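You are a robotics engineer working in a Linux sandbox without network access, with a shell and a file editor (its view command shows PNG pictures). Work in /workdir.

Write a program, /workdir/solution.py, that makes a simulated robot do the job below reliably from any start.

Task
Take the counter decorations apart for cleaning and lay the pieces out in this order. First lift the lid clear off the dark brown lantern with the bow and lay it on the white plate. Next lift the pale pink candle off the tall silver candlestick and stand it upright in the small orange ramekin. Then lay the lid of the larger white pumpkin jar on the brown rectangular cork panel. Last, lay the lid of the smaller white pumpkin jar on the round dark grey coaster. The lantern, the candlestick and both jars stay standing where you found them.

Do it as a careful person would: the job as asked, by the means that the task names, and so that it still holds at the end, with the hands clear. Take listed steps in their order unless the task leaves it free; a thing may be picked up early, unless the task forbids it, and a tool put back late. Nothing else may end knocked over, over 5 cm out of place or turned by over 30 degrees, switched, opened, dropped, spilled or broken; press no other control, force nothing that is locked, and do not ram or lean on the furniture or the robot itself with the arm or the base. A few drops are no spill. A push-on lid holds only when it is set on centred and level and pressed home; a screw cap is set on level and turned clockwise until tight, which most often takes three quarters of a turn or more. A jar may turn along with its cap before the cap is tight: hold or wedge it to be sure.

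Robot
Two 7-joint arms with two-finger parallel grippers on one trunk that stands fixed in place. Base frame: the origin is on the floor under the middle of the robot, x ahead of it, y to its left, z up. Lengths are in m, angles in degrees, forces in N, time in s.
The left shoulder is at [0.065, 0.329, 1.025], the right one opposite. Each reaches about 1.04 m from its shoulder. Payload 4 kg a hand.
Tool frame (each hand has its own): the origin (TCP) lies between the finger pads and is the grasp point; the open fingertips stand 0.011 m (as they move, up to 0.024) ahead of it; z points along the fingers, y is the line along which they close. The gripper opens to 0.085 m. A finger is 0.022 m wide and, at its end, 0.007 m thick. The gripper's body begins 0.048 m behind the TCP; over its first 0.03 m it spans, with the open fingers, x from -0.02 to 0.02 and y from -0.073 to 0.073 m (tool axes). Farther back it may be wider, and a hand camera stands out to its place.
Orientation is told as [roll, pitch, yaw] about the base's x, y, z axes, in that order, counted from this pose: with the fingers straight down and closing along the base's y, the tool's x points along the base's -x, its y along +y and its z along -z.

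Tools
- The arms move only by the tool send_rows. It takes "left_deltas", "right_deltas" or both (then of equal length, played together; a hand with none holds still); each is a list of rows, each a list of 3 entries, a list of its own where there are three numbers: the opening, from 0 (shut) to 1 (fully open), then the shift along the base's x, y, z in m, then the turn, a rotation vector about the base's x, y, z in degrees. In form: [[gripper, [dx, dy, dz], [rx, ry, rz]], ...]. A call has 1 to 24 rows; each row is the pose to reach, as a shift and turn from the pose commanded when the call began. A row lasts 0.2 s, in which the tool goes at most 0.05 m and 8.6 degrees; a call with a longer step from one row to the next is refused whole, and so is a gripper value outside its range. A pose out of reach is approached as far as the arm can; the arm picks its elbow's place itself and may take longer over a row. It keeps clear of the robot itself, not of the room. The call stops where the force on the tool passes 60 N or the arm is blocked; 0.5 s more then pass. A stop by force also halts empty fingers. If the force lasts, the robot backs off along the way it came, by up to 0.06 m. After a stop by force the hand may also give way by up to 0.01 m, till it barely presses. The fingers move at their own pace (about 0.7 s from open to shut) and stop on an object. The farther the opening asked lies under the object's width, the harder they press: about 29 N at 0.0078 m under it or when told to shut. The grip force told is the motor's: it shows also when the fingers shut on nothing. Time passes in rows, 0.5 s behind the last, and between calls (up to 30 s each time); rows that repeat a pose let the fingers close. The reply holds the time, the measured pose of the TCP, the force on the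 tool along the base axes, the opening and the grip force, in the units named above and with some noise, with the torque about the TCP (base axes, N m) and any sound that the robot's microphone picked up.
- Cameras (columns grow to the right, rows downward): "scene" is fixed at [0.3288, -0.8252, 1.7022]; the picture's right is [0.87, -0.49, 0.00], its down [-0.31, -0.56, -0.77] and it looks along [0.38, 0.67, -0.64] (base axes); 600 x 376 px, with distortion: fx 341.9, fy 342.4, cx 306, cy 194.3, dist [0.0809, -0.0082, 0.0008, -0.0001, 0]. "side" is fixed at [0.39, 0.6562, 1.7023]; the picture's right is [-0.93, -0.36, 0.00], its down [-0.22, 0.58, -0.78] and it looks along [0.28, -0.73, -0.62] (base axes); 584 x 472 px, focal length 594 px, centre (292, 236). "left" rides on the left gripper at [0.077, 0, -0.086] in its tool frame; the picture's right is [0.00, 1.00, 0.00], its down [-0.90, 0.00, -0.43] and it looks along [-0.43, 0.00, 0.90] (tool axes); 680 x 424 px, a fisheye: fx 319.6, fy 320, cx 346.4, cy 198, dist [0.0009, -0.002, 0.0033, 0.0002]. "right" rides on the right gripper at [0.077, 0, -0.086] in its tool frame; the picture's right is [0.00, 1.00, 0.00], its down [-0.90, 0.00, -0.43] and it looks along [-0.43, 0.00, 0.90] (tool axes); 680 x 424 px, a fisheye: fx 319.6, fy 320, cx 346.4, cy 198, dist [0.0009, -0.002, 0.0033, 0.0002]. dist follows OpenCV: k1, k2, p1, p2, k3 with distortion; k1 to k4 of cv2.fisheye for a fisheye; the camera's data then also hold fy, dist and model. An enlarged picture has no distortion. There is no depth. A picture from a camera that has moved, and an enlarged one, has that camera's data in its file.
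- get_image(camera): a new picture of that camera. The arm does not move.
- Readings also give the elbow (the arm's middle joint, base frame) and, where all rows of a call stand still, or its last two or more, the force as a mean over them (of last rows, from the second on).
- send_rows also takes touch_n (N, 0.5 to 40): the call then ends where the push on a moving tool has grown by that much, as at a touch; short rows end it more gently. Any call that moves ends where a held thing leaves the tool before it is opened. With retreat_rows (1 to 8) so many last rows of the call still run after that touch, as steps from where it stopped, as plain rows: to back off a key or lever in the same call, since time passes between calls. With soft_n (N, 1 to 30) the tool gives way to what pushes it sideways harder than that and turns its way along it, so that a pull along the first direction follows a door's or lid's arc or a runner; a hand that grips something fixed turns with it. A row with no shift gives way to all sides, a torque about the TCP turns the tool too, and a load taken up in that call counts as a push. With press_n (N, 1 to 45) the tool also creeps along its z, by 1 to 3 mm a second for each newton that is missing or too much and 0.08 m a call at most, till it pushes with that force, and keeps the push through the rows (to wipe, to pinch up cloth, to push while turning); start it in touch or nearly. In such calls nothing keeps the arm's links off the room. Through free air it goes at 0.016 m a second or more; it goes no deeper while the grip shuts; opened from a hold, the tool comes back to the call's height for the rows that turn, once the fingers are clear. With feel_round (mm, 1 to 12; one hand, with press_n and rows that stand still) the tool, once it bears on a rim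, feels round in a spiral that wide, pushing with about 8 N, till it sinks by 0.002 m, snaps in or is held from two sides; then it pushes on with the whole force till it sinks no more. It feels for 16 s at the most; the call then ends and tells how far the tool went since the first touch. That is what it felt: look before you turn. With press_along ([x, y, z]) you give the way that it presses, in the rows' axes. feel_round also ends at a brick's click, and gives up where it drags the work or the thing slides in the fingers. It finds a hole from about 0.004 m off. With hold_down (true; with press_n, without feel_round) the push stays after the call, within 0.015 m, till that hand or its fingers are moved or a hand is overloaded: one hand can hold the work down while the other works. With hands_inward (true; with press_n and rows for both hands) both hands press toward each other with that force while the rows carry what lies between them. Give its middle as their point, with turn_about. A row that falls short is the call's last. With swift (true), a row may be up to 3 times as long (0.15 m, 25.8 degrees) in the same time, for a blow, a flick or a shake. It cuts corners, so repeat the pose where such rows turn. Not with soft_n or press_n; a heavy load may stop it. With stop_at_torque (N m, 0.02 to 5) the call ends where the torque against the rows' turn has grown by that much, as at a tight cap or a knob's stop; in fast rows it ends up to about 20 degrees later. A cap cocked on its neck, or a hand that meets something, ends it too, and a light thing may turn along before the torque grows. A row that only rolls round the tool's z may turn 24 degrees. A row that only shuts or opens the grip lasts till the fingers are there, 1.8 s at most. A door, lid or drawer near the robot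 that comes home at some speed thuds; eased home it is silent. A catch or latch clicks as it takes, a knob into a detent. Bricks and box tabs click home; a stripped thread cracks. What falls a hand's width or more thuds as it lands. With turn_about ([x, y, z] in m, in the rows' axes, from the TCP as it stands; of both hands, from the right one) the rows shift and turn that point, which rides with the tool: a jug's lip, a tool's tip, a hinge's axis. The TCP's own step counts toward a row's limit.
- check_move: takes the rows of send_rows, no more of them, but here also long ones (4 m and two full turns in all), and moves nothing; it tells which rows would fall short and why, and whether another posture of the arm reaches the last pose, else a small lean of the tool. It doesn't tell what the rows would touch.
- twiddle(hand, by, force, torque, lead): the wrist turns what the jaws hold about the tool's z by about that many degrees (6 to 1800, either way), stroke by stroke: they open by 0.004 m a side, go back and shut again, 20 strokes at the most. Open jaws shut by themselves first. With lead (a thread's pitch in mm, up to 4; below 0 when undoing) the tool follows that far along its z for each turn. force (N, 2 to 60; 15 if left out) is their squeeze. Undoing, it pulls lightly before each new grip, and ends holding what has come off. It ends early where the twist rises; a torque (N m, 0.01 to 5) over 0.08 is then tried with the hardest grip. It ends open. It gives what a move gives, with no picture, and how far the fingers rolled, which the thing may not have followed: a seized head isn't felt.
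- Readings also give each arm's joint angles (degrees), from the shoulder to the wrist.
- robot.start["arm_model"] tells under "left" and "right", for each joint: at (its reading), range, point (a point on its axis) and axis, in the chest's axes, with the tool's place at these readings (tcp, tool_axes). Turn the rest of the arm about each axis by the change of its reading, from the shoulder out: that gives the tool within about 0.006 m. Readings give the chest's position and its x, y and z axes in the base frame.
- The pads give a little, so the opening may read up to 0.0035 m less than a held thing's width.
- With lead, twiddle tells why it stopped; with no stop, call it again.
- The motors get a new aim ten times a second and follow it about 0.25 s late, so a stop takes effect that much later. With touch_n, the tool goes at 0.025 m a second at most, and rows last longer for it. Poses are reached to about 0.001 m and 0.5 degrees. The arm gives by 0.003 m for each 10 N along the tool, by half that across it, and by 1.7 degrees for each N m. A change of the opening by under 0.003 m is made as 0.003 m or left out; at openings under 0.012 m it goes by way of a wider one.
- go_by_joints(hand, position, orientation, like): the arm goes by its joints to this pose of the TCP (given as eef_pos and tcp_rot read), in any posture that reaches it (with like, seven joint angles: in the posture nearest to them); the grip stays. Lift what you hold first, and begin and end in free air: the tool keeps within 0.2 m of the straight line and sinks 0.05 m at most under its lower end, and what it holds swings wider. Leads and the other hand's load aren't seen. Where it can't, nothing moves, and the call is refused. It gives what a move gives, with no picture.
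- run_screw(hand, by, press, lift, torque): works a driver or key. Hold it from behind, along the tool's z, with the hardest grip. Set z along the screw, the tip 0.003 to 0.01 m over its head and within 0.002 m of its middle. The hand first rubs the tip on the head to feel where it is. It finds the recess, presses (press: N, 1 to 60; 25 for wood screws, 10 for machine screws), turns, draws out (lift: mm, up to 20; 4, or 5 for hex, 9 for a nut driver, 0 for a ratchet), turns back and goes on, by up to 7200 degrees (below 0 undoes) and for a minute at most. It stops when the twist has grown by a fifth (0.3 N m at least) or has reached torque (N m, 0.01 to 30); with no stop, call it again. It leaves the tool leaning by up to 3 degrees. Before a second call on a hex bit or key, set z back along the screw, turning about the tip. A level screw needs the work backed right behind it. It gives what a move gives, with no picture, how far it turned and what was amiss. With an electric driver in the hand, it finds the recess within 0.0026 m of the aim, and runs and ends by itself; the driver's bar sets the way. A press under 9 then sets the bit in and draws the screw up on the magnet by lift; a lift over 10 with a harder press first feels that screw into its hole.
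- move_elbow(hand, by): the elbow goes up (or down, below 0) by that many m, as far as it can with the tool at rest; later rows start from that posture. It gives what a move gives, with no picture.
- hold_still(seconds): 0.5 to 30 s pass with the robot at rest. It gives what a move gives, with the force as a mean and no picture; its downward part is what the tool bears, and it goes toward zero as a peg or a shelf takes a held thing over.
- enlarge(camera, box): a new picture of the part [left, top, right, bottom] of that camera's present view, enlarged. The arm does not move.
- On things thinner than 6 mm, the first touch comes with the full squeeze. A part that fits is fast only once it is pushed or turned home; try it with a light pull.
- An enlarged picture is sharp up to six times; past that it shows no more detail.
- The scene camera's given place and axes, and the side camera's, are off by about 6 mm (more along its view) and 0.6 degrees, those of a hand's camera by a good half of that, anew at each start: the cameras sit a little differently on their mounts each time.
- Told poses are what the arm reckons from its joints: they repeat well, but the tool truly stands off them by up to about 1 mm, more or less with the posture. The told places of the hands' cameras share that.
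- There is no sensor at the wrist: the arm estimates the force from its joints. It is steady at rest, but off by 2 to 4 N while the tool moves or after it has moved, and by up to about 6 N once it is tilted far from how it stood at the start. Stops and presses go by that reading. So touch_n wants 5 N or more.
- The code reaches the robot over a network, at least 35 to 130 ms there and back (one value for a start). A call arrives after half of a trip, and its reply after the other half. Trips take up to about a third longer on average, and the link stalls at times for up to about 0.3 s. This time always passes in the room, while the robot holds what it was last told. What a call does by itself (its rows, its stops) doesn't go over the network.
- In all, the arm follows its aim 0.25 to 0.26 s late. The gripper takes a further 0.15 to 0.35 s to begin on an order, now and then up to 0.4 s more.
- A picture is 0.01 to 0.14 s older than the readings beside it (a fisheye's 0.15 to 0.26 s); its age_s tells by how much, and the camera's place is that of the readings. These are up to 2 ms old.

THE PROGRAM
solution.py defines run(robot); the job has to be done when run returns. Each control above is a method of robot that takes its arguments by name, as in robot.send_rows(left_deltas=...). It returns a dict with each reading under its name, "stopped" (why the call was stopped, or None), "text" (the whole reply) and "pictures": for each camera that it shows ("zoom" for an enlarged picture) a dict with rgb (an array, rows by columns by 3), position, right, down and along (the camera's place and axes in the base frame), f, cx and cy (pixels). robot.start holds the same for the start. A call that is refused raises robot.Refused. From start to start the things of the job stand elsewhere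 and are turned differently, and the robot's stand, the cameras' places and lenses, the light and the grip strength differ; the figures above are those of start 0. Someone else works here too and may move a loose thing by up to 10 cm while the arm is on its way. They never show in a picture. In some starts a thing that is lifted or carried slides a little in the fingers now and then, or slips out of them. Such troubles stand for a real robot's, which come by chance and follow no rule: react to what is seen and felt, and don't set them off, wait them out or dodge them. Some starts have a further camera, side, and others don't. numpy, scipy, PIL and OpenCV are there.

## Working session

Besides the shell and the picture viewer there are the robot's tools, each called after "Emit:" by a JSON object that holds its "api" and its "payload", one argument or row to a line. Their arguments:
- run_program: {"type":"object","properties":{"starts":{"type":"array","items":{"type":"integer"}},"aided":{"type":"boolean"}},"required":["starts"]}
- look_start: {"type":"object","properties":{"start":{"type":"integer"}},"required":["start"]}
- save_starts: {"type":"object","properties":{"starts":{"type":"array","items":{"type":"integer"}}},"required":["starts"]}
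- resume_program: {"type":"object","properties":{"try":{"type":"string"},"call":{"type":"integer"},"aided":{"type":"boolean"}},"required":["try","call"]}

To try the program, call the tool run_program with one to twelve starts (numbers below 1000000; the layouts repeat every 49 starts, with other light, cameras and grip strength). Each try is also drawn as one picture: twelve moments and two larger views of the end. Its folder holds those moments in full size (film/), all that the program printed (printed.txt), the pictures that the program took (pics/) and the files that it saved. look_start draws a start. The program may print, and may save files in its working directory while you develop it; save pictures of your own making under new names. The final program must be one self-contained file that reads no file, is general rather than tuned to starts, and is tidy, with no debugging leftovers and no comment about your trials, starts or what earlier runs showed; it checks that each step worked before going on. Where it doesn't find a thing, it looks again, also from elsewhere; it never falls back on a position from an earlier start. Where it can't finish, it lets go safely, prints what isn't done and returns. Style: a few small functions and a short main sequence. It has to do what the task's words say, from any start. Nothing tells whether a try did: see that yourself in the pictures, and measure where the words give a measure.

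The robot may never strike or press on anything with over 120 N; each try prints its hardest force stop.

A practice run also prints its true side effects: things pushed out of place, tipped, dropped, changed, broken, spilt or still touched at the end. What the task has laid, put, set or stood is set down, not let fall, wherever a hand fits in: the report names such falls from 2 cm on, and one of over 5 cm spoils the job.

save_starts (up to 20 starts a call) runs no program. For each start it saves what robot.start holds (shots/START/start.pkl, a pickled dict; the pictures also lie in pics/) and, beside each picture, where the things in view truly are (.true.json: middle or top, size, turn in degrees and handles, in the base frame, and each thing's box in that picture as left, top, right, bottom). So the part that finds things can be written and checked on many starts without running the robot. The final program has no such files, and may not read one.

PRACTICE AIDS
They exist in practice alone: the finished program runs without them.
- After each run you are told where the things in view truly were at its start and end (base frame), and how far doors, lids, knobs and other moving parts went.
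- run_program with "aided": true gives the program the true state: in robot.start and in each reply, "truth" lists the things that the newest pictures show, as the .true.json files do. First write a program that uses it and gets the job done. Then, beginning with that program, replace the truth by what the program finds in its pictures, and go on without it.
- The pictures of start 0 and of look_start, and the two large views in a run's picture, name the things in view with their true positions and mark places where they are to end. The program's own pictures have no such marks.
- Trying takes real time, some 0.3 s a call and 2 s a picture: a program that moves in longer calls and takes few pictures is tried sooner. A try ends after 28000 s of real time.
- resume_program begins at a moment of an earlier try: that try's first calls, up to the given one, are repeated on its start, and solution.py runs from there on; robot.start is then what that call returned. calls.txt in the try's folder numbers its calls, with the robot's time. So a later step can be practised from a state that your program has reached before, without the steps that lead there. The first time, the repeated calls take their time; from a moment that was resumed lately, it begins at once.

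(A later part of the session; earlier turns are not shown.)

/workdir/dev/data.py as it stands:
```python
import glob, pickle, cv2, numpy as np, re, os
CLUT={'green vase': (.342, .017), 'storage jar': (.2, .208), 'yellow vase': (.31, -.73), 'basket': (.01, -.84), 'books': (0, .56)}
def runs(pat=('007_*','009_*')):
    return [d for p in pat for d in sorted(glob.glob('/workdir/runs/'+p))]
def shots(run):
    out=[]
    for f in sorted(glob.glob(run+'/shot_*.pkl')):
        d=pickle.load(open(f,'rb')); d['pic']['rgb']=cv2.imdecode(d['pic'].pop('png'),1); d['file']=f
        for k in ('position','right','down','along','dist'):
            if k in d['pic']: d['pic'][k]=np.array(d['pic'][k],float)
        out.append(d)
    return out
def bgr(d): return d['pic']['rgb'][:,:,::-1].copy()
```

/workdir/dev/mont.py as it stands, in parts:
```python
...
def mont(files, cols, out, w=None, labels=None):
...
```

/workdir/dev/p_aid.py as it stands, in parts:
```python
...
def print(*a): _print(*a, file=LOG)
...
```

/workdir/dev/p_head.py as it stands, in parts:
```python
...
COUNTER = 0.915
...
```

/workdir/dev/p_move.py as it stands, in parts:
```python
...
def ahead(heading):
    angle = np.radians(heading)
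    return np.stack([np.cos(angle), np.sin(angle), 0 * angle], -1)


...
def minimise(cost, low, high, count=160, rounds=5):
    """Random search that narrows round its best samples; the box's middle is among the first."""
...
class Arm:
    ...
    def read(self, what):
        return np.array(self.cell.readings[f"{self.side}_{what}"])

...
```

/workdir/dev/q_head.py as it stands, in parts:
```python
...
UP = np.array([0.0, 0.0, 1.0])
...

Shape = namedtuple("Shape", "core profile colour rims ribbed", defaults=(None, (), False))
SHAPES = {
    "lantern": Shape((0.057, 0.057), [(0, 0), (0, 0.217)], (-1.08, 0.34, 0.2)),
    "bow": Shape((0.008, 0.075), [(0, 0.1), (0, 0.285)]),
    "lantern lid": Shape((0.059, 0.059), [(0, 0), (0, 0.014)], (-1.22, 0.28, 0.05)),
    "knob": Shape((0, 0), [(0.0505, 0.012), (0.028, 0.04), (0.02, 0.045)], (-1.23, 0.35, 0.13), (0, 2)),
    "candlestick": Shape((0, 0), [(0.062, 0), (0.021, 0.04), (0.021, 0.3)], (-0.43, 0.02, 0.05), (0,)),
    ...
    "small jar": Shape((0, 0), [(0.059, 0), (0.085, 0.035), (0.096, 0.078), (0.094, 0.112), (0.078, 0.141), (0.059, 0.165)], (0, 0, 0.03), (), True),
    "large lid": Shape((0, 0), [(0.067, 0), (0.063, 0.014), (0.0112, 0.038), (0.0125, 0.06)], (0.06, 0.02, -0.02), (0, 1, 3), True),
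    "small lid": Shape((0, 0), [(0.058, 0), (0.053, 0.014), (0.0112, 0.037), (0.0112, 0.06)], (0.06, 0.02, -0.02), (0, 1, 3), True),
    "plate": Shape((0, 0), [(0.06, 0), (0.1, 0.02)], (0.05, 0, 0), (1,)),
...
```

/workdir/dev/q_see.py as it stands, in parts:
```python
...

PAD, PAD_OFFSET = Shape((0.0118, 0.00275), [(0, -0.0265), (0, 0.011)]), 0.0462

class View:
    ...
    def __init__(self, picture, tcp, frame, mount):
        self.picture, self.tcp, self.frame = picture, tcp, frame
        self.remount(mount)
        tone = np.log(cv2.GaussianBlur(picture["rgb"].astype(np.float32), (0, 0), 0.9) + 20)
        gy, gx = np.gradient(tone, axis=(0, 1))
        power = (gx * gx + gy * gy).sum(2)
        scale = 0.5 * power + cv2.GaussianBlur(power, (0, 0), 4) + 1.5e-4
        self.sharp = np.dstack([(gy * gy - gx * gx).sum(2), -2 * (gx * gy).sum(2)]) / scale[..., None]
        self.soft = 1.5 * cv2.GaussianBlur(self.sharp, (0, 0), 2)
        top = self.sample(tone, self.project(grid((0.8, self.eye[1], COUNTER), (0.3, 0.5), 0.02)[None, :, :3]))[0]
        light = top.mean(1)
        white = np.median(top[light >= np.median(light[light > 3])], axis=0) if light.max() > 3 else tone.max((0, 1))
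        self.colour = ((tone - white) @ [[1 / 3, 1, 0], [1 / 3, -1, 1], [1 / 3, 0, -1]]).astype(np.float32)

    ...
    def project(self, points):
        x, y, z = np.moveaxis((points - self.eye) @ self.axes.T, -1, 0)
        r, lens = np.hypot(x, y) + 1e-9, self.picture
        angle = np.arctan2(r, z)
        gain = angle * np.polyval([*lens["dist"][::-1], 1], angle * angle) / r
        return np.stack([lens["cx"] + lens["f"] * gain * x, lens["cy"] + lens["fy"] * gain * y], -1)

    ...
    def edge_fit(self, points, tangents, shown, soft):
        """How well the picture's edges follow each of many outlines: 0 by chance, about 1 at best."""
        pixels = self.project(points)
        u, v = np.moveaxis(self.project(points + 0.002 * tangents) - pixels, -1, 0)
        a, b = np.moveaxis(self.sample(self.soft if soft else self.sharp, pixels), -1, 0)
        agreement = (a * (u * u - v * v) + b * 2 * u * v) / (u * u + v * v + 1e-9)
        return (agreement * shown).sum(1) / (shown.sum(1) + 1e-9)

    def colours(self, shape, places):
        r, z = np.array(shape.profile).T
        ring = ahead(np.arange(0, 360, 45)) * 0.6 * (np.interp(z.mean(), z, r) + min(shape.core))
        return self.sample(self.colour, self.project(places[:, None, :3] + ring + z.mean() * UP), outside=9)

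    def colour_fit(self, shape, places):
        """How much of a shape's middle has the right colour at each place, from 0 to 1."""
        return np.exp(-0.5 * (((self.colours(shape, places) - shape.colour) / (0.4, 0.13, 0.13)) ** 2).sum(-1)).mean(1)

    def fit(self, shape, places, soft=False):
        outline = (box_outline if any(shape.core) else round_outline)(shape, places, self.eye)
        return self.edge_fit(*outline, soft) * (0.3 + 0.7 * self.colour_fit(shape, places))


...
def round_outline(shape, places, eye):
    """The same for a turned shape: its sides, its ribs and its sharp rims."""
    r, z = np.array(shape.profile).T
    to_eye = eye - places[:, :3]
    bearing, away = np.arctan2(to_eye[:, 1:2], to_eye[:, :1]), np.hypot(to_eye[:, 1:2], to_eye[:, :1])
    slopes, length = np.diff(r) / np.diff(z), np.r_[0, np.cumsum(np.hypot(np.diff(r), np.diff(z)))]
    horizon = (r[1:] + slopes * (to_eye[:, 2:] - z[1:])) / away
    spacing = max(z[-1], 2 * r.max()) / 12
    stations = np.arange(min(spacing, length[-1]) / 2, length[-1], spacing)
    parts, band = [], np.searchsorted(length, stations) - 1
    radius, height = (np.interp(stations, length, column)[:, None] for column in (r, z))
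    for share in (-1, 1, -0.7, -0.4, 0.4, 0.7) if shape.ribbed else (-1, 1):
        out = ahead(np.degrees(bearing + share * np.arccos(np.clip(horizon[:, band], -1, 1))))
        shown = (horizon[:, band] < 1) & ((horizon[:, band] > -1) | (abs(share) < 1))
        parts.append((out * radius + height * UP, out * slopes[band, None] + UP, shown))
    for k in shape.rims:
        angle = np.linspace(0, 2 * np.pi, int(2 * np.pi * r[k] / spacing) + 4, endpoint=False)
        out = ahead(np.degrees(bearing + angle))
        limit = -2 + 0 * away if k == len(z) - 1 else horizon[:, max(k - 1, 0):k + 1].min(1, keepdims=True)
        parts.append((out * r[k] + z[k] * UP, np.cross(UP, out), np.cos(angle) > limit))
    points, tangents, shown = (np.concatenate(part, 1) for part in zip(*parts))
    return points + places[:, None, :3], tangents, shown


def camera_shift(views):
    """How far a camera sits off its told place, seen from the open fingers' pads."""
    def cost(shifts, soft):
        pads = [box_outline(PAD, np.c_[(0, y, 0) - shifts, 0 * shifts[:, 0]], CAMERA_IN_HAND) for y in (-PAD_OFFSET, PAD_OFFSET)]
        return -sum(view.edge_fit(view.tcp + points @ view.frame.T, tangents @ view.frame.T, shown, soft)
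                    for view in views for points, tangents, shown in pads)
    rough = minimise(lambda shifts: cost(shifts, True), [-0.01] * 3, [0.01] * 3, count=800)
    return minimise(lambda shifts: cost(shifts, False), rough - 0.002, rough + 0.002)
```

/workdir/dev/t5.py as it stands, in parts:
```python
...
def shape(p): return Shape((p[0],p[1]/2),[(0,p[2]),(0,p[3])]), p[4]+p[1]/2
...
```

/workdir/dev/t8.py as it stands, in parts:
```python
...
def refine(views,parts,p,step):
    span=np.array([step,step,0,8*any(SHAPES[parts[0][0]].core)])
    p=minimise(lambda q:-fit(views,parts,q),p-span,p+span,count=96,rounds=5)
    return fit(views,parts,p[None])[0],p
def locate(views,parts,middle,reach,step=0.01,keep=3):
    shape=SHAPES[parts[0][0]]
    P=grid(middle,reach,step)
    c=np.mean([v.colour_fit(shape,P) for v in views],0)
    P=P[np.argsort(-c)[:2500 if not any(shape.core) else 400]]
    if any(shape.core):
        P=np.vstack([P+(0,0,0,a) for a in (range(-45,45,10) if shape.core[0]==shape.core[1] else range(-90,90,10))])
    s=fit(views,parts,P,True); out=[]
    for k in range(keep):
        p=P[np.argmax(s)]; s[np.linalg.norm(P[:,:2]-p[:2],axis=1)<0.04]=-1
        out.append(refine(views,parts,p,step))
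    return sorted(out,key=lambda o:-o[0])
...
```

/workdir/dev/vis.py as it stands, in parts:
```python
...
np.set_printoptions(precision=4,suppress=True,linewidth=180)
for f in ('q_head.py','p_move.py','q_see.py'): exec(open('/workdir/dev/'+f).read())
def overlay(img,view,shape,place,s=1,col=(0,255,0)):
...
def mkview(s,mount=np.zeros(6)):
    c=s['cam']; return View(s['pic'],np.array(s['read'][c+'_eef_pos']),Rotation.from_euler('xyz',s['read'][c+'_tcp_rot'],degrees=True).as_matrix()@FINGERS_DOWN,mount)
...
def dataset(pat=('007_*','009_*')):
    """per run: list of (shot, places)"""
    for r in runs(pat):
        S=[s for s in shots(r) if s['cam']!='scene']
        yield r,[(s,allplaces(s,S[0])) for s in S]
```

```bash
cd /workdir/dev; cat > t12.py <<'E'
exec(open('t8.py').read().split('def turns')[0])
ST=[('lantern lid','lantern','plate',.217,.012),('candle','candlestick','ramekin',.3,.004),('large lid','large jar','cork panel',.185,.015),('small lid','small jar','coaster',.165,.007)]
R={}
for r,D in dataset():
    M={c:np.r_[camera_shift([mkview(s) for s,T in D[:4] if s['cam']==c]),0,0,0] for c in('left','right')}
    for piece,home,target,h,seat in ST:
        P=[(piece,0)]+([('knob',0)] if piece=='lantern lid' else [])
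        def test(tag,label,parts,where,z=None,reach=0.11):
            for s,T in D:
                if s['tag']==tag:
                    t=T[where].copy()
                    if z is not None: t[2]=z
                    o=locate([mkview(s,M[s['cam']])],parts,t+(0.003,0.002,0,0),reach,0.006,keep=2)
                    R.setdefault(label,[]).append([o[0][0],o[1][0],np.linalg.norm((o[0][1]-t)[:2])*1e3]); return
        test('entry '+piece,'entry piece '+piece,P,piece)
        test('entry '+piece,'entry home '+piece,[(home,0),(piece,h)],home)
        test('watch entry '+target,'w entry '+target,[(target,0)],target)
        test('watch hover '+target,'w hover '+target,[(target,0)],target)
        test('watch entry '+target,'NEG w entry '+piece,P,target,COUNTER+seat)
        test('watch done '+target,'w done '+piece,P,piece)
        test('own done '+target,'own done '+piece,P,piece)
        test('watch done '+target,'w done '+target,[(target,0)],target)
for n,a in R.items():
    a=np.array(a); print(n)
    for k,l in enumerate(['best','2nd ','err ']): print('   ',l,' '.join(('%3.0f')%(x*(100 if k<2 else 1)) for x in a[:,k]))
E
time python3 t12.py
```

```text
entry piece lantern lid
    best  62  57  66  62  64  61  48  59  63  55  59  59  59  63  57
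    2nd   13  14  11  12  12  14  10  13  12  12  11  12  12  11  15
    err    1   1   1   0   2   1   2   1   0   1   0   2   2   1   1
entry home lantern lid
    best  35  35  36  34  37  24  33  33  27  31  36  33  33  33  35
    2nd   16  19  14  17  18  17  18  17  19  20  16  16  18  20  16
    err    2   2   1   1   2  10   3   1   7   1   2   3   1   0   2
w entry plate
    best 106  96 102 106 100  67  99 106  76  97  92  91  95
    2nd   23  25  25  27  22  28  21  26  23  26  19  23  19
    err    1   1   1   1   2   4   3   1   3   2   1   2   4
w hover plate
    best  37  32  30  28  28  28  31  34  30  32  31  21
    2nd   17  18  16  16  19  20  19  17  21  21  19  20
    err    2   2   2   1   2   3   1   3   1   1   2  11
NEG w entry lantern lid
    best   5   8   6   6   5   5  11   5   5   6   7   6   7
    2nd    5   5   5   5   5   4   5   5   5   5   4   5   5
    err   66 119 123 149  65  63 125 158 148 148 129 159 124
w done lantern lid
    best  54  53  54  57  52  47  54  49  53  50  51
    2nd   20  19  18  19  17  21  18  18  18  20  18
    err    3   3   3   1   2   9   1   5   2   2   5
own done lantern lid
    best  81  74  83  73  78  81  82  81  80  74  78
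    2nd   16  18  17  18  17  16  15  16  16  17  17
    err    1   2   1   1   3   1   1   1   1   2   0
w done plate
    best  19  20  19  17  21  19  19  20  18  21  19
    2nd   15  18  16  15  16  18  16  18  16  16  18
    err   36  45  44  44  45  35  45  38  36   1  41
entry piece candle
    best  54  45  59  56  41  47  51  48  43  38  50  44  45  48  40
    2nd   40  29  38  19  38  40  39  35  38  36  35  41  44  35  38
    err    2   1   3   2   3  10   1  13   2  11   0   2   4   1  80
entry home candle
    best  34  29  33  36  24  25  28  25  24  21  26  30  29  30  22
    2nd   24  16  21  12  19  21  17  20  20  20  18  22  24  19  20
    err    3   1   3   2   3   2   1   5   2  28   0   1   4   1  96
w entry ramekin
    best  37  41  40  41  43  42  41  44  34  36  43  47  33  57
    2nd   13  12  10   9  15  11  10  15  14  16  17  12  15  19
    err    3   3   3   3   2  10   7   0   5   4   3   4   1   2
w hover ramekin
    best  32  41  33  30  35  41  40  36  30  41  43  31  47
    2nd   11  12   8  10  11  14  12  12  10  13   9   8  11
    err    2   5   4   0   1  10   6   1   2   2   4   4   2
NEG w entry candle
    best  33  29  47  55  38  28  26  39  27  31  27  25  33  51
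    2nd   26  29  35  28  24  23  25  30  22  20  21  25  30  43
    err   59  66  59  54  66  91  71  78  97 119  67  85  61  57
w done candle
    best  53  57  43  72  60  28  51  38  48  57  59  52  83
    2nd   32  31  42  48  36  26  29  32  25  24  27  28  45
    err   14   2  17   6   9  91  20  72  13  12   3   7   3
own done candle
    best  56  35  74  62  60  35  56  75  30  69  73  70  56
    2nd   55  34  38  38  35  25  51  34  29  39  36  60  44
    err    9  16   2  15   8  76  57   5  68   2   2   7  17
w done ramekin
    best  30  30  38  31  31  37  41  39  34  33  31  25  35
    2nd   11  11   9   8  11  12  11  13  10  13   9  10  11
    err    1   4   4   2   1   8   6   1   3   2   4   1   1
entry piece large lid
    best  22  23  23  23  21  24  20  22  23  23  25  25  20
    2nd   14  16  18  17  15  15  13  15  17  18  15  17  14
    err    3   2   3   2   3   2   4   2   2   1   2   0   2
entry home large lid
    best  24  19  21  18  18  20  26  29  25  22  24  26  22
    2nd   13  11  13  12  13  13  11  13  14  11  13  13  13
    err    2   3   3   8   7   5   1   2  10   2   4   1   4
w entry cork panel
    best 105 101  92  99  84 104  97  99  48  94 108  95
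    2nd   63  59  53  62  54  63  63  66  43  62  57  57
    err    2   3   2   2   5   5   3   1   1   5   2   3
w hover cork panel
    best  34  33  35  31  28  28  39  38  29  31  24  30
    2nd   25  22  29  31  19  18  35  22  16  24  23  20
    err   74  60  71  72  53  61  73  72  89  50  93  79
NEG w entry large lid
    best  13  12  12  21  17  15  16  14  14  13  11  12
    2nd   12  11  11  13  13  14  13  13   9  11  10  11
    err  104 102 127 100 103 115  98 101 105 108 107 101
w done large lid
    best  44  37  40  41  44  38  39  39  20  40  42  37
    2nd   15  16  16  14  16  16  15  13  11  15  11  15
    err    0   4   1   1   2   4   4   2   2   4   3   4
own done large lid
    best  23  25  25  15  20  20  23  21  17  27  27  25
    2nd   14  14  14  14  13  14  15  20  16  17  13  18
    err    1  33   6  34  33   2   5   3  87   3   1   1
w done cork panel
    best  31  29  32  30  27  27  31  33  25  30  25  27
    2nd   17  21  26  18  26  19  30  28  15  26  21  26
    err   85  59  71  72  75  75  95  71  64  50  93 106
entry piece small lid
    best  24  25  28  22  23  23  25  24  23  23  23  27  26
    2nd   20  22  21  21  18  20  19  20  20  20  18  19  22
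    err    2   3   1   2   7   3   4   1   3   1   5   1   3
entry home small lid
    best  23  25  28  20  23  18  25  19  23  19  25  22  21
    2nd   17  19  17  12  13  11  10  13  12  14  11  15  15
    err    2   3   1   3   7   4   2   4   5   1   5   1   6
w entry coaster
    best  87 106 110 107 111 104 108 121 117 113 115 124 122
    2nd   13  18  18  13  16   9  15   9  13  17  14  13  19
    err    2   7   2   2   2   3   4   1   3   4   6   2   5
w hover coaster
    best  30  30  34  35  29  29  37  40  33  33  28  35  39
    2nd   14  18  14  15  11  25  13  18  19  12  25  16  20
    err    1   5   2   0   2   3   4   2   3   2   6   3   4
NEG w entry small lid
    best  14  13  11  15  13  14  11  14  17  10  12  15  11
    2nd   13  11  11  14  13  14  10  13  14  10  11  11  10
    err    8 121 105 105 113 111 120 115 105 120 112 107  97
w done small lid
    best  27  28  39  38  27  28  40  24  29  38  31  35  37
    2nd   19  13  17  16  14  15  19  13  16  17  13  12  13
    err    1   6   2   1   1   7   4  15   3   2   5   3   5
own done small lid
    best  22  30  34  30  28  26  31  24  20  30  29  30  32
    2nd   19  11  12  15  18  17  14  17  16  15  19  19  12
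    err    3   1   1   3   5   3   3   5   2   1   3   1   2
w done coaster
    best  19  21  18  17  19  20  14  22  20  22  21  22  17
    2nd   16  20  14  13  11  11  13  12  15  14  21  14  15
    err   32  21  17  14  19  31  19  28  37  19 104  31  19
real	0m54.971s
user	0m51.040s
sys	0m2.675s
```

```bash
cd /workdir/dev; cat > v2.py <<'E'
exec(open('/workdir/dev/vis.py').read())
ims=[];lab=[]
def crop(s,T,n,M,h,rad,ov=True):
    v=mkview(s,M); c=T[n][:3]+h*UP; u,w=v.project(c); r=320*rad/np.linalg.norm(c-v.eye); k=330/(2*r)
    img=cv2.warpAffine(bgr(s),np.array([[k,0,165-k*u],[0,k,165-k*w]]),(330,330),flags=cv2.INTER_CUBIC)
    P,_,W=round_outline(SHAPES[n],T[n][None],v.eye)
    if ov:
      for p,x in zip(v.project(P)[0],W[0]):
        if x: cv2.circle(img,tuple(np.round((p-(u,w))*k+165).astype(int)),1,(0,255,0),-1)
    return img
for r,D in dataset(('009_start50','009_start56','009_start58')):
    M={c:np.r_[camera_shift([mkview(s) for s,T in D[:4] if s['cam']==c]),0,0,0] for c in('left','right')}
    for tag,n,h,rad in (('entry candle','candle',.03,.09),('watch done ramekin','candle',.05,.08),('own done ramekin','candle',.05,.08),('entry large lid','large lid',.02,.09),('watch done coaster','small lid',.02,.08),('own done cork panel','large lid',.02,.09)):
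        for s,T in D:
            if s['tag']==tag: ims.append(crop(s,T,n,M[s['cam']],h,rad)); lab.append(tag); break
mont(ims,6,'m1.png',labels=lab)
E
python3 v2.py
```

```text
(no output)
```

View /workdir/dev/m1.png

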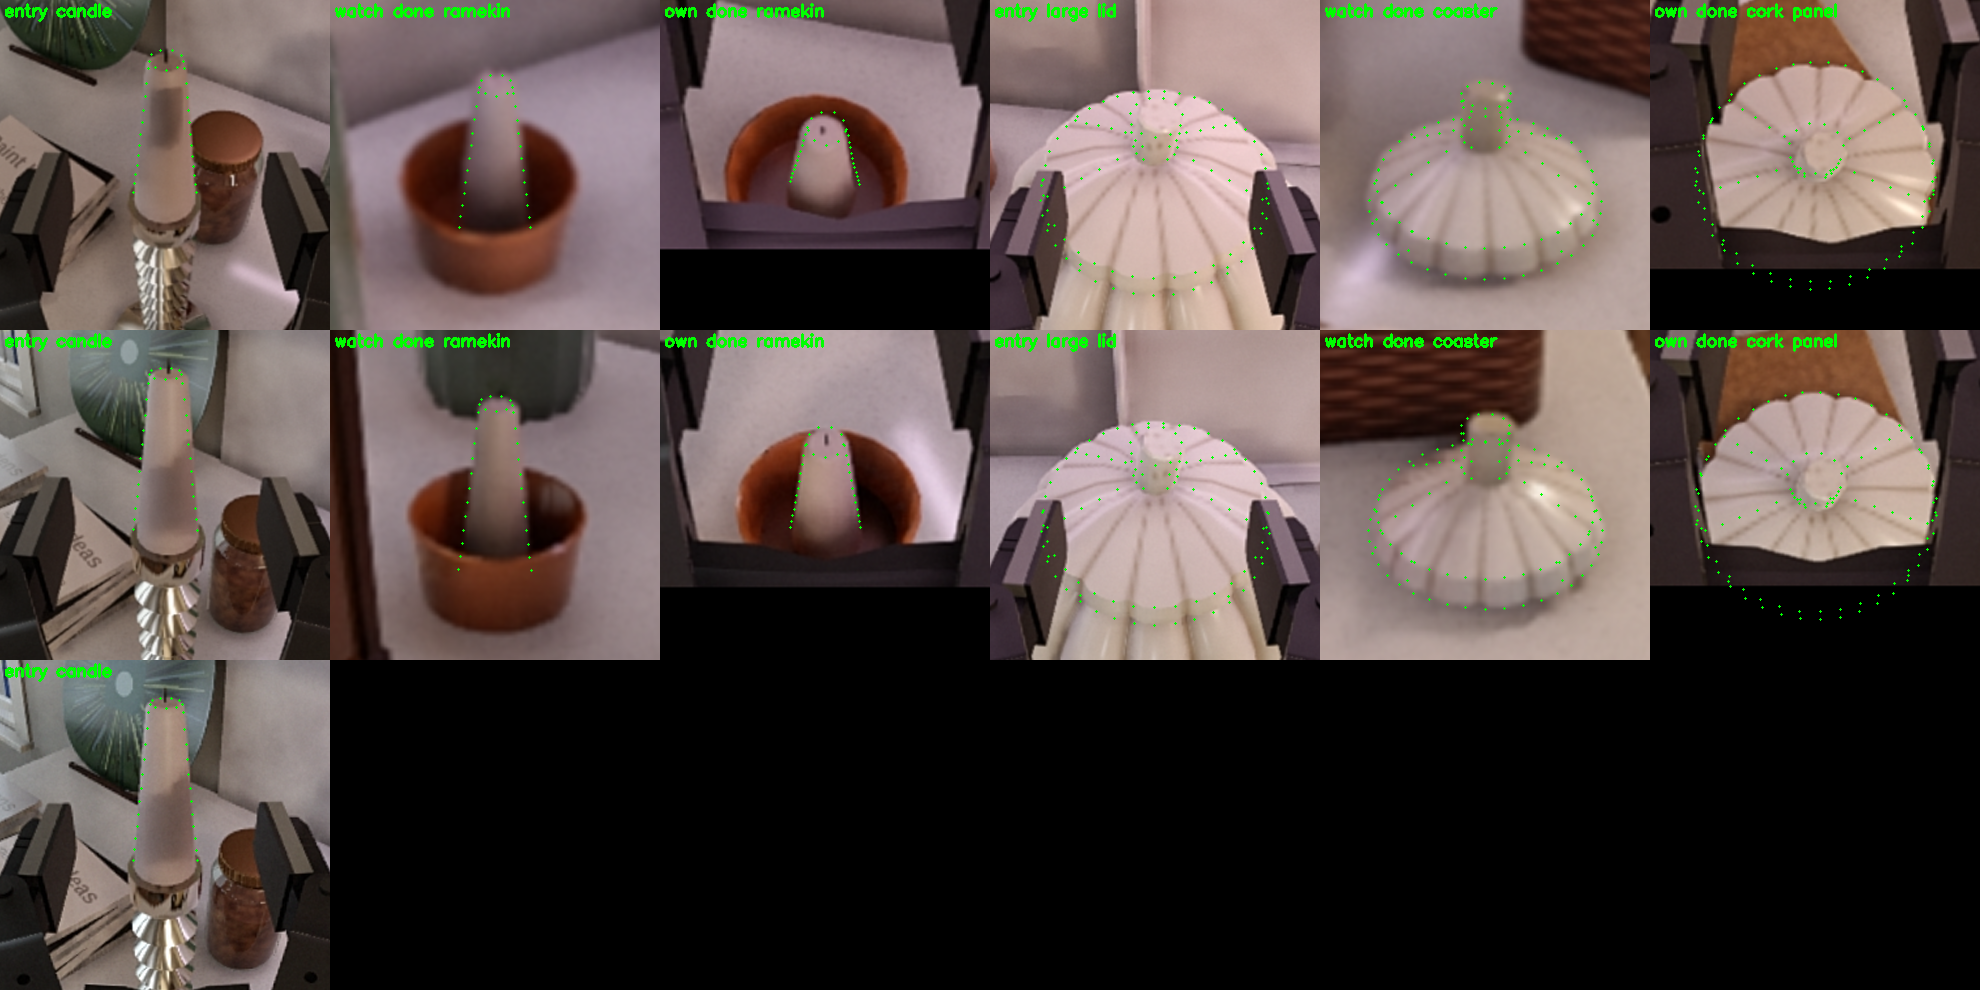

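```bash
cd /workdir/dev; python3 - <<'E'
s=open('q_see.py').read()
old=s[s.index("    for share in (-1, 1, -0.7"):s.index("    for k in shape.rims")]
new='''    horizon_angle = np.arccos(np.clip(horizon[:, band], -1, 1))
    lines = [(bearing + side * horizon_angle, np.abs(horizon[:, band]) < 1) for side in (-1, 1)]
    for rib in np.linspace(0, 360, shape.ribs, endpoint=False):
        angle = np.radians(places[:, 3:] + rib) + 0 * stations
        lines.append((angle, np.cos(angle - bearing) > horizon[:, band] + 0.1))
    for angle, shown in lines:
        out = ahead(np.degrees(angle))
        parts.append((out * radius + height * UP, out * slopes[band, None] + UP, shown))
'''
s=s.replace(old,new); open('q_see.py','w').write(s)
h=open('q_head.py').read().replace('rims ribbed", defaults=(None, (), False)','rims ribs", defaults=(None, (), 0)').replace(', True),',', 16),')
open('q_head.py','w').write(h)
t=open('t8.py').read()
t=t.replace("8*any(SHAPES[parts[0][0]].core)","yaws(SHAPES[parts[0][0]])[1]")
t=t.replace('''    if any(shape.core):
        P=np.vstack([P+(0,0,0,a) for a in (range(-45,45,10) if shape.core[0]==shape.core[1] else range(-90,90,10))])
''','''    P=np.vstack([P+(0,0,0,a) for a in yaws(shape)[0]])
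''').replace("def fit(","""def yaws(shape):
    if shape.ribs: return np.arange(4)*22.5/4,6
    if any(shape.core): return (range(-45,45,10) if shape.core[0]==shape.core[1] else range(-90,90,10)),8
    return [0],0
def fit(""").replace("2500 if not any(shape.core) else 400","1500 if not any(shape.core) else 400")
open('t8.py','w').write(t)
E
sed -i 's/^    for piece,home,target,h,seat in ST:/    for piece,home,target,h,seat in ST[2:]:/; /hover/d; /w done .+target/d; /w entry .+target,\[/d' t12.py; time python3 t12.py
```

```text
entry piece large lid
    best  23  24  22  23  20  23  22  23  23  21  22  22  21
    2nd   13  12  10  11  11  10  13  14  11  12  11  12  12
    err    4   3   2   3   3   2   4   0   2   1   2   0   2
entry home large lid
    best  24  20  25  23  23  24  24  30  22  30  30  31  22
    2nd   17  15  13  15  13  15  11  14  10  15  12  15  13
    err    4   3   7  10  15   7   2   6   4   4   7   5   8
NEG w entry large lid
    best  13  14  13  18  15  14  15  11  11  12  11  12
    2nd   11  11  12  13  14   8  13  11   8  11   9  11
    err  121  59 107 100 100 130  98 116 115 117  97  95
w done large lid
    best  34  34  32  33  32  30  34  35  18  33  33  36
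    2nd   13  14  14  16  14  15  16  14  13  14  10  12
    err    0   3   2   1   2   4   3   1  20   4   2   2
own done large lid
    best  19  17  23  16  13  14  20  17  18  21  22  17
    2nd   11  10  10  11   8  12   7  10  12  14  10   9
    err    6   3   6   2   2   4   5   4   5   3   1   2
entry piece small lid
    best  25  25  26  25  28  25  28  23  22  25  25  26  25
    2nd   15  17  18  17  15  17  19  18  18  17  16  17  18
    err    5   3   1   2   8   3   4   2   4   2   2   1   3
entry home small lid
    best  34  33  29  30  35  30  33  27  33  30  32  31  31
    2nd   13  13  13  12  10  10  13  12  12  13  12  13  12
    err    5   3   6   5   7   4   4  11   4   5   6   4   7
NEG w entry small lid
    best  13  11  12  14  13  13  11  13  12  12  11  11  10
    2nd   10   9  11  10  13  11  11  10  12   9  10  10  10
    err   28  87 131 106 113 111 121 106  78 102  89 103  98
w done small lid
    best  29  34  34  34  26  26  39  31  28  35  29  33  36
    2nd   11  12  15  15  13  15  12  11  15  14  16   9  10
    err    2   5   2   2   1   6   4   2   3   2   6   2   4
own done small lid
    best  22  27  30  29  25  22  24  24  19  30  28  27  27
    2nd   11  12  10  10  15  12  10  10  12  10  10  13  10
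    err    7   1   1   2   6   2   3   1   2   1   2   3   3
real	1m8.815s
user	0m59.544s
sys	0m6.872s
```

```bash
cd /workdir/dev; python3 - <<'E'
s=open('q_see.py').read()
old=s[s.index("        power = (gx"):s.index("        self.soft =")]
new='''        tensor = np.dstack([(gx * gx + gy * gy).sum(2), (gy * gy - gx * gx).sum(2), -2 * (gx * gy).sum(2)])
        tensor = cv2.GaussianBlur(tensor, (0, 0), BL)
        self.sharp = tensor[..., 1:] / (0.5 * tensor + cv2.GaussianBlur(tensor, (0, 0), 4) + FLOOR)[..., :1]
'''
s=s.replace(old,new).replace("PAD, PAD_OFFSET","BL, FLOOR = 1.0, 1.5e-4\nPAD, PAD_OFFSET",1); open('q_see.py','w').write(s)
E
cat > t13.py <<'E'
exec(open('t8.py').read().split('def turns')[0])
I={}
for r,D in dataset(('009_start5*',)):
    M={c:np.r_[camera_shift([mkview(s) for s,T in D[:4] if s['cam']==c]),0,0,0] for c in('left','right')}
    for tag,n in (('entry large lid','large lid'),('watch done cork panel','large lid'),('entry small lid','small lid'),('watch done coaster','small lid'),('survey','large jar'),('survey','small jar')):
        for s,T in D[2:]:
            if s['tag']==tag: I.setdefault((tag,n),[]).append((s,M[s['cam']],T[n])); break
for BL,FLOOR in ((.3,1.5e-4),(1,1.5e-4),(1,5e-5),(1.4,5e-5)):
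  print(BL,FLOOR)
  for (tag,n),L in I.items():
    V=[(mkview(s,m),t) for s,m,t in L[:5]]; out=[]
    for k in ((12,14,15,16,17,18,20) if BL==1 and FLOOR>1e-4 else (16,)):
        SHAPES[n]=SHAPES[n]._replace(ribs=k)
        out.append(np.mean([-0+(lambda f:f(minimise(lambda q:-f(q),t-(.005,.005,0,15),t+(.005,.005,0,15),96)[None])[0])(lambda q:v.fit(SHAPES[n],q)) for v,t in V]))
    print('  ',tag,n,np.round(out,2))
E
time python3 t13.py
```

```text
0.3 0.00015
   entry large lid large lid [0.22]
   watch done cork panel large lid [0.32]
   entry small lid small lid [0.26]
   watch done coaster small lid [0.32]
   survey large jar [0.53]
   survey small jar [0.63]
1 0.00015
   entry large lid large lid [0.23 0.31 0.24 0.22 0.24 0.22 0.23]
   watch done cork panel large lid [0.35 0.35 0.36 0.33 0.32 0.31 0.3 ]
   entry small lid small lid [0.25 0.31 0.29 0.27 0.26 0.24 0.24]
   watch done coaster small lid [0.28 0.29 0.29 0.3  0.27 0.26 0.26]
   survey large jar [0.4  0.51 0.54 0.53 0.5  0.44 0.39]
   survey small jar [0.5  0.57 0.62 0.63 0.6  0.52 0.45]
1 5e-05
   entry large lid large lid [0.23]
   watch done cork panel large lid [0.34]
   entry small lid small lid [0.27]
   watch done coaster small lid [0.31]
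   survey large jar [0.54]
   survey small jar [0.64]
1.4 5e-05
   entry large lid large lid [0.22]
   watch done cork panel large lid [0.34]
   entry small lid small lid [0.27]
   watch done coaster small lid [0.29]
   survey large jar [0.53]
   survey small jar [0.61]
real	0m20.497s
user	0m19.428s
sys	0m0.701s
```

```bash
cd /workdir/dev; cat > t14.py <<'E'
exec(open('t13.py').read().split('for BL,FLOOR')[0])
ims=[]
for (tag,n),L in I.items():
    SHAPES[n]=SHAPES[n]._replace(ribs=14 if 'lid' in n else 16)
    for s,m,t in L[1:3]:
        v=mkview(s,m); p=minimise(lambda q:-v.fit(SHAPES[n],q),t-(.005,.005,0,15),t+(.005,.005,0,15),96)[None]
        P,Tn,W=round_outline(SHAPES[n],p,v.eye); print(tag,n,p[0,3].round(1),v.edge_fit(P,Tn,W,False).round(2),v.colour_fit(SHAPES[n],p).round(2),np.median(v.colours(SHAPES[n],p)[0],0).round(2))
        c=t[:3]+(.02 if 'lid' in n else .09)*UP; u,w=v.project(c); r=320*(.08 if 'lid' in n else .14)/np.linalg.norm(c-v.eye); k=480/(2*r)
        img=cv2.warpAffine(bgr(s),np.array([[k,0,240-k*u],[0,k,240-k*w]]),(480,480),flags=cv2.INTER_CUBIC)
        for a,b,x in zip(P[0],Tn[0],W[0]):
            if x:
                f=v.edge_fit(a[None,None],b[None,None],np.ones((1,1)),False)[0]
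                cv2.circle(img,tuple(np.round((v.project(a)-(u,w))*k+240).astype(int)),2,(0,200,0) if f>.3 else (0,0,255) if f<-.1 else (255,100,0),-1)
        ims.append(img)
mont(ims,4,'m1.png')
E
python3 t14.py
```

```text
entry large lid large lid -92.1 [0.33] [0.96] [0.07 0.01 0.  ]
entry large lid large lid -93.9 [0.31] [0.93] [0.06 0.01 0.01]
watch done cork panel large lid -112.3 [0.39] [0.89] [0.01 0.01 0.02]
watch done cork panel large lid -132.4 [0.39] [0.86] [0.02 0.01 0.03]
entry small lid small lid -87.0 [0.31] [0.93] [0.   0.02 0.  ]
entry small lid small lid -90.4 [0.31] [0.88] [0.01 0.01 0.  ]
watch done coaster small lid -91.0 [0.35] [0.77] [0.06 0.02 0.05]
watch done coaster small lid -38.7 [0.32] [0.77] [-0.05  0.01  0.04]
survey large jar -8.8 [0.5] [0.93] [0.04 0.01 0.02]
survey large jar -3.0 [0.47] [0.96] [-0.04  0.    0.02]
survey small jar -10.1 [0.6] [0.98] [0.03 0.01 0.02]
survey small jar 13.8 [0.61] [0.97] [ 0.06 -0.01  0.03]
```

View /workdir/dev/m1.png

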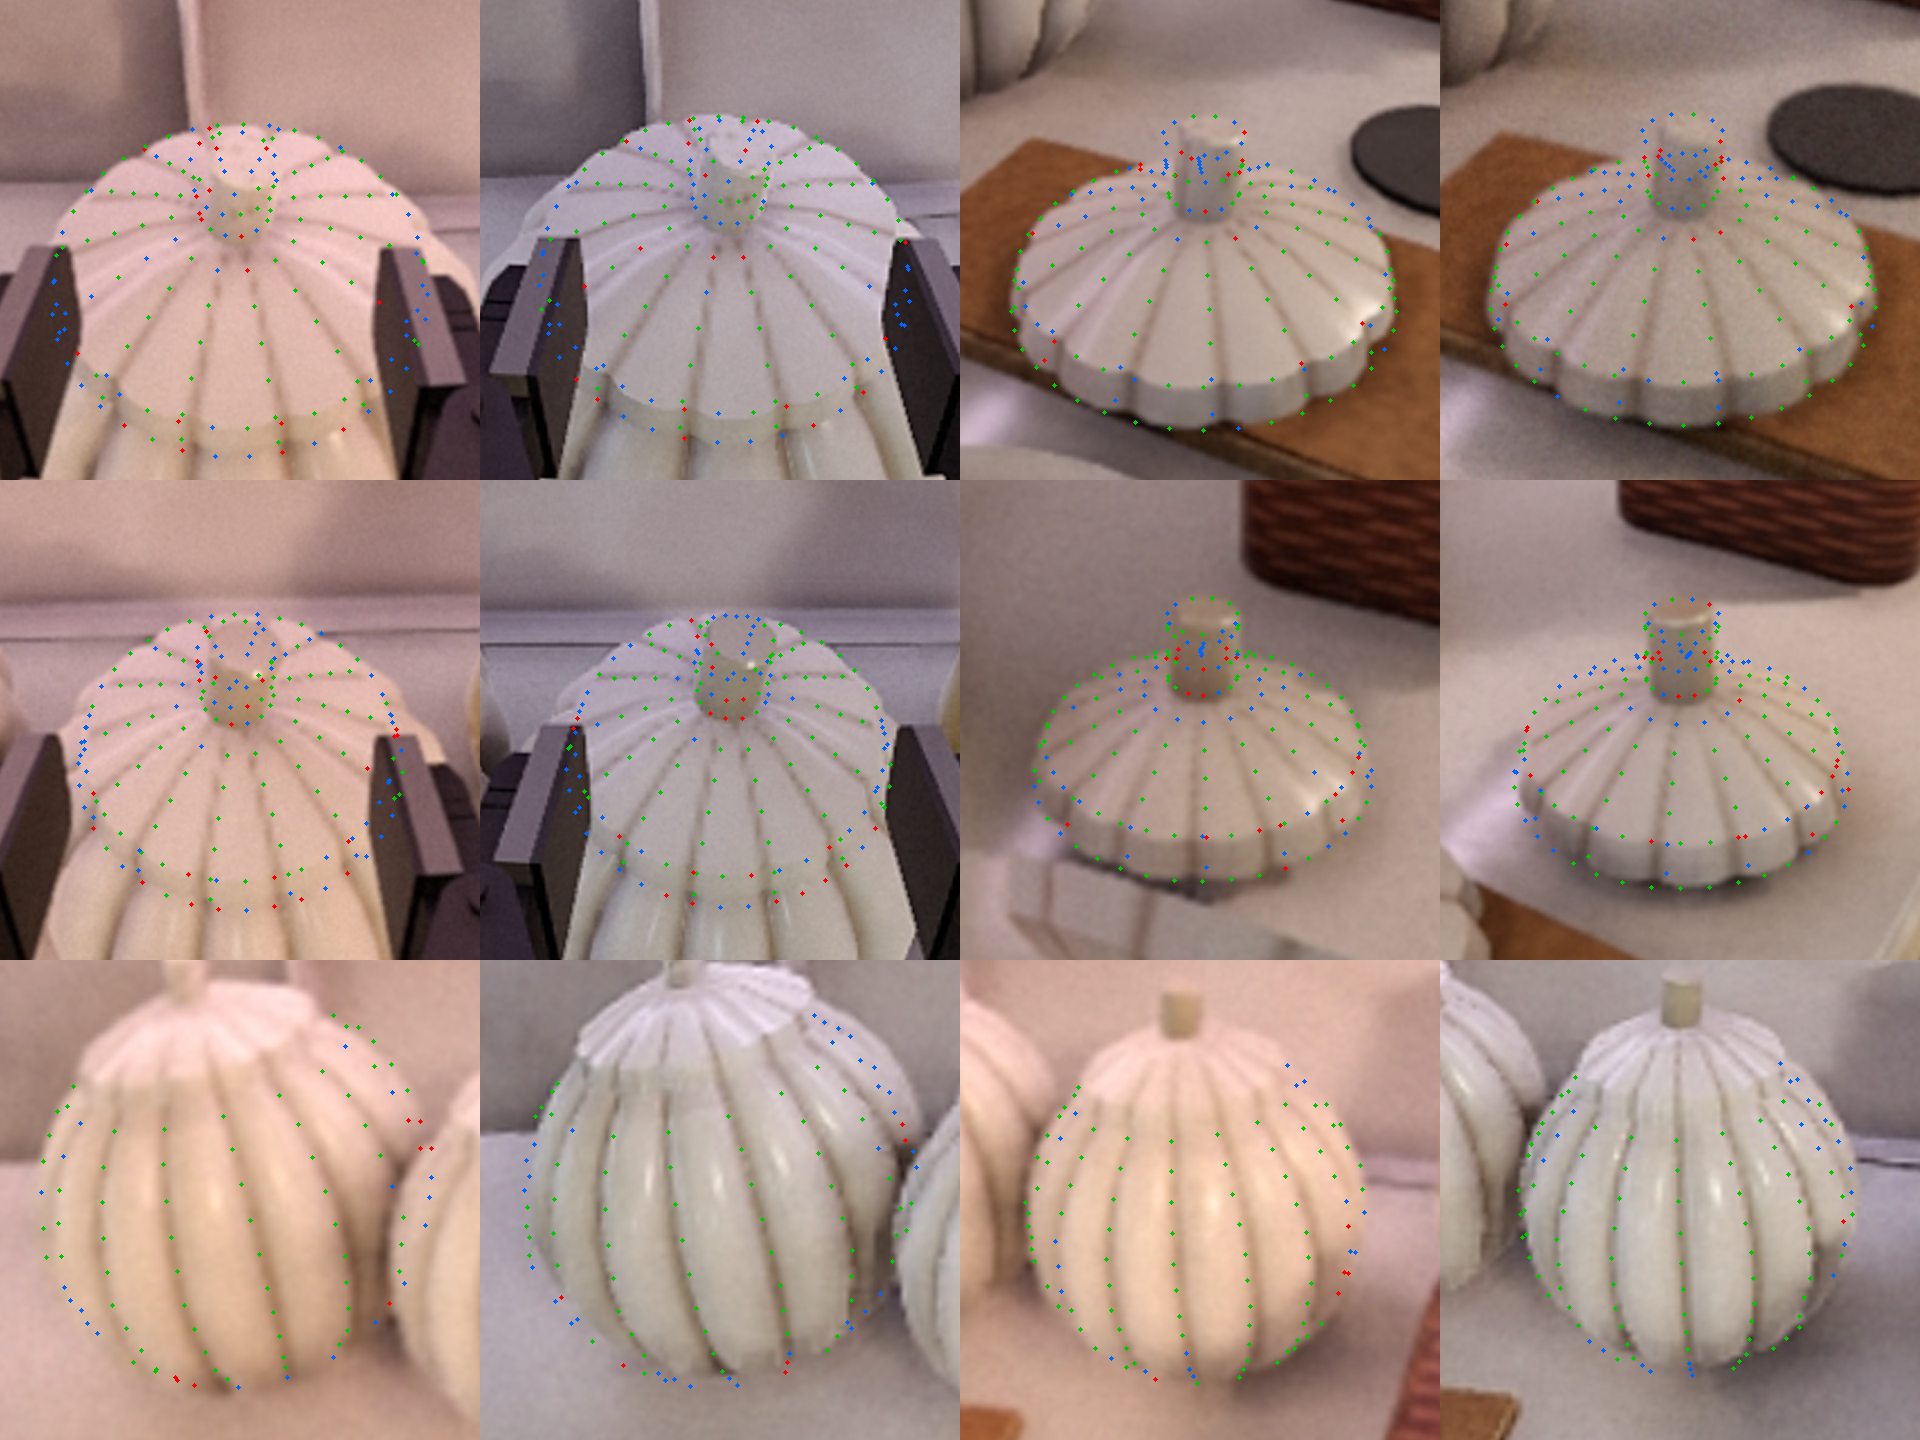

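```bash
cd /workdir/dev; python3 - <<'E'
s=open('q_see.py').read()
s=s.replace("lines = [(bearing + side * horizon_angle, np.abs(horizon[:, band]) < 1)","lines = [(bearing + side * horizon_angle, 1, np.abs(horizon[:, band]) < 1)")
s=s.replace("lines.append((angle, np.cos","lines.append((angle, GR, np.cos").replace("""for angle, shown in lines:
        out = ahead(np.degrees(angle))""","""for angle, share, shown in lines:
        out = share * ahead(np.degrees(angle))""").replace("BL, FLOOR = 1.0, 1.5e-4","BL, FLOOR, GR = 1.0, 1e-4, 0.94")
open('q_see.py','w').write(s)
h=open('q_head.py').read().replace(', 16),',', 14),').replace("(0.0112, 0.038), (0.0125, 0.06)], (0.06, 0.02, -0.02), (0, 1, 3)","(0.0112, 0.037)], (0.03, 0.01, 0.01), (0, 1)").replace("(0.0112, 0.037), (0.0112, 0.06)], (0.06, 0.02, -0.02), (0, 1, 3)","(0.0112, 0.036)], (0.03, 0.01, 0.01), (0, 1)")
open('q_head.py','w').write(h)
E
cat > t15.py <<'E'
exec(open('t13.py').read().split('for BL,FLOOR')[0])
for n in ('large lid','small lid','large jar','small jar'):
    V=[(mkview(s,m),t) for (tag,k),L in I.items() if k==n for s,m,t in L[:6]]
    Q=[minimise(lambda q:-v.fit(SHAPES[n],q),t-(.003,.003,0,15),t+(.003,.003,0,15),96) for v,t in V]
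    rng=np.random.default_rng(0); J=np.vstack([np.zeros(4),rng.uniform(-1,1,(60,4))*(.002,.002,0,2)])
    def f(sh): return np.mean([v.fit(sh,np.r_[t[:3],q[3]]+J).max() for (v,t),q in zip(V,Q)])
    sh=SHAPES[n]; print(n,[(GR,f(sh).round(3)) for GR in (.88,.91,.94,.97,1) if not globals().update(GR=GR)]); GR=.94; best=b0=f(sh)
    for step in(.002,.002,.001,.001):
        for k in range(len(sh.profile)):
            for j in range(2):
                for d in(step,-step):
                    P=np.array(sh.profile,float)
                    if k==0 and j==1: continue
                    P[k,j]+=d; q=sh._replace(profile=P); t=f(q)
                    if t>best+2e-3: best,sh=t,q; break
    print(n,'%.2f->%.2f'%(b0,best),np.round(sh.profile,4).tolist())
E
time python3 t15.py
```

```text
large lid [(0.88, np.float64(0.373)), (0.91, np.float64(0.378)), (0.94, np.float64(0.376)), (0.97, np.float64(0.368)), (1, np.float64(0.357))]
large lid 0.38->0.39 [[0.065, 0.0], [0.063, 0.014], [0.0132, 0.039]]
small lid [(0.88, np.float64(0.299)), (0.91, np.float64(0.309)), (0.94, np.float64(0.32)), (0.97, np.float64(0.324)), (1, np.float64(0.32))]
small lid 0.32->0.39 [[0.056, 0.0], [0.054, 0.013], [0.0162, 0.041]]
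large jar [(0.88, np.float64(0.544)), (0.91, np.float64(0.558)), (0.94, np.float64(0.55)), (0.97, np.float64(0.525)), (1, np.float64(0.48))]
large jar 0.55->0.58 [[0.065, 0.0], [0.098, 0.04], [0.111, 0.09], [0.106, 0.125], [0.094, 0.159], [0.067, 0.185]]
small jar [(0.88, np.float64(0.585)), (0.91, np.float64(0.598)), (0.94, np.float64(0.595)), (0.97, np.float64(0.579)), (1, np.float64(0.558))]
small jar 0.60->0.62 [[0.059, 0.0], [0.085, 0.035], [0.094, 0.078], [0.094, 0.112], [0.078, 0.141], [0.061, 0.165]]
real	0m16.011s
user	0m14.760s
sys	0m0.842s
```

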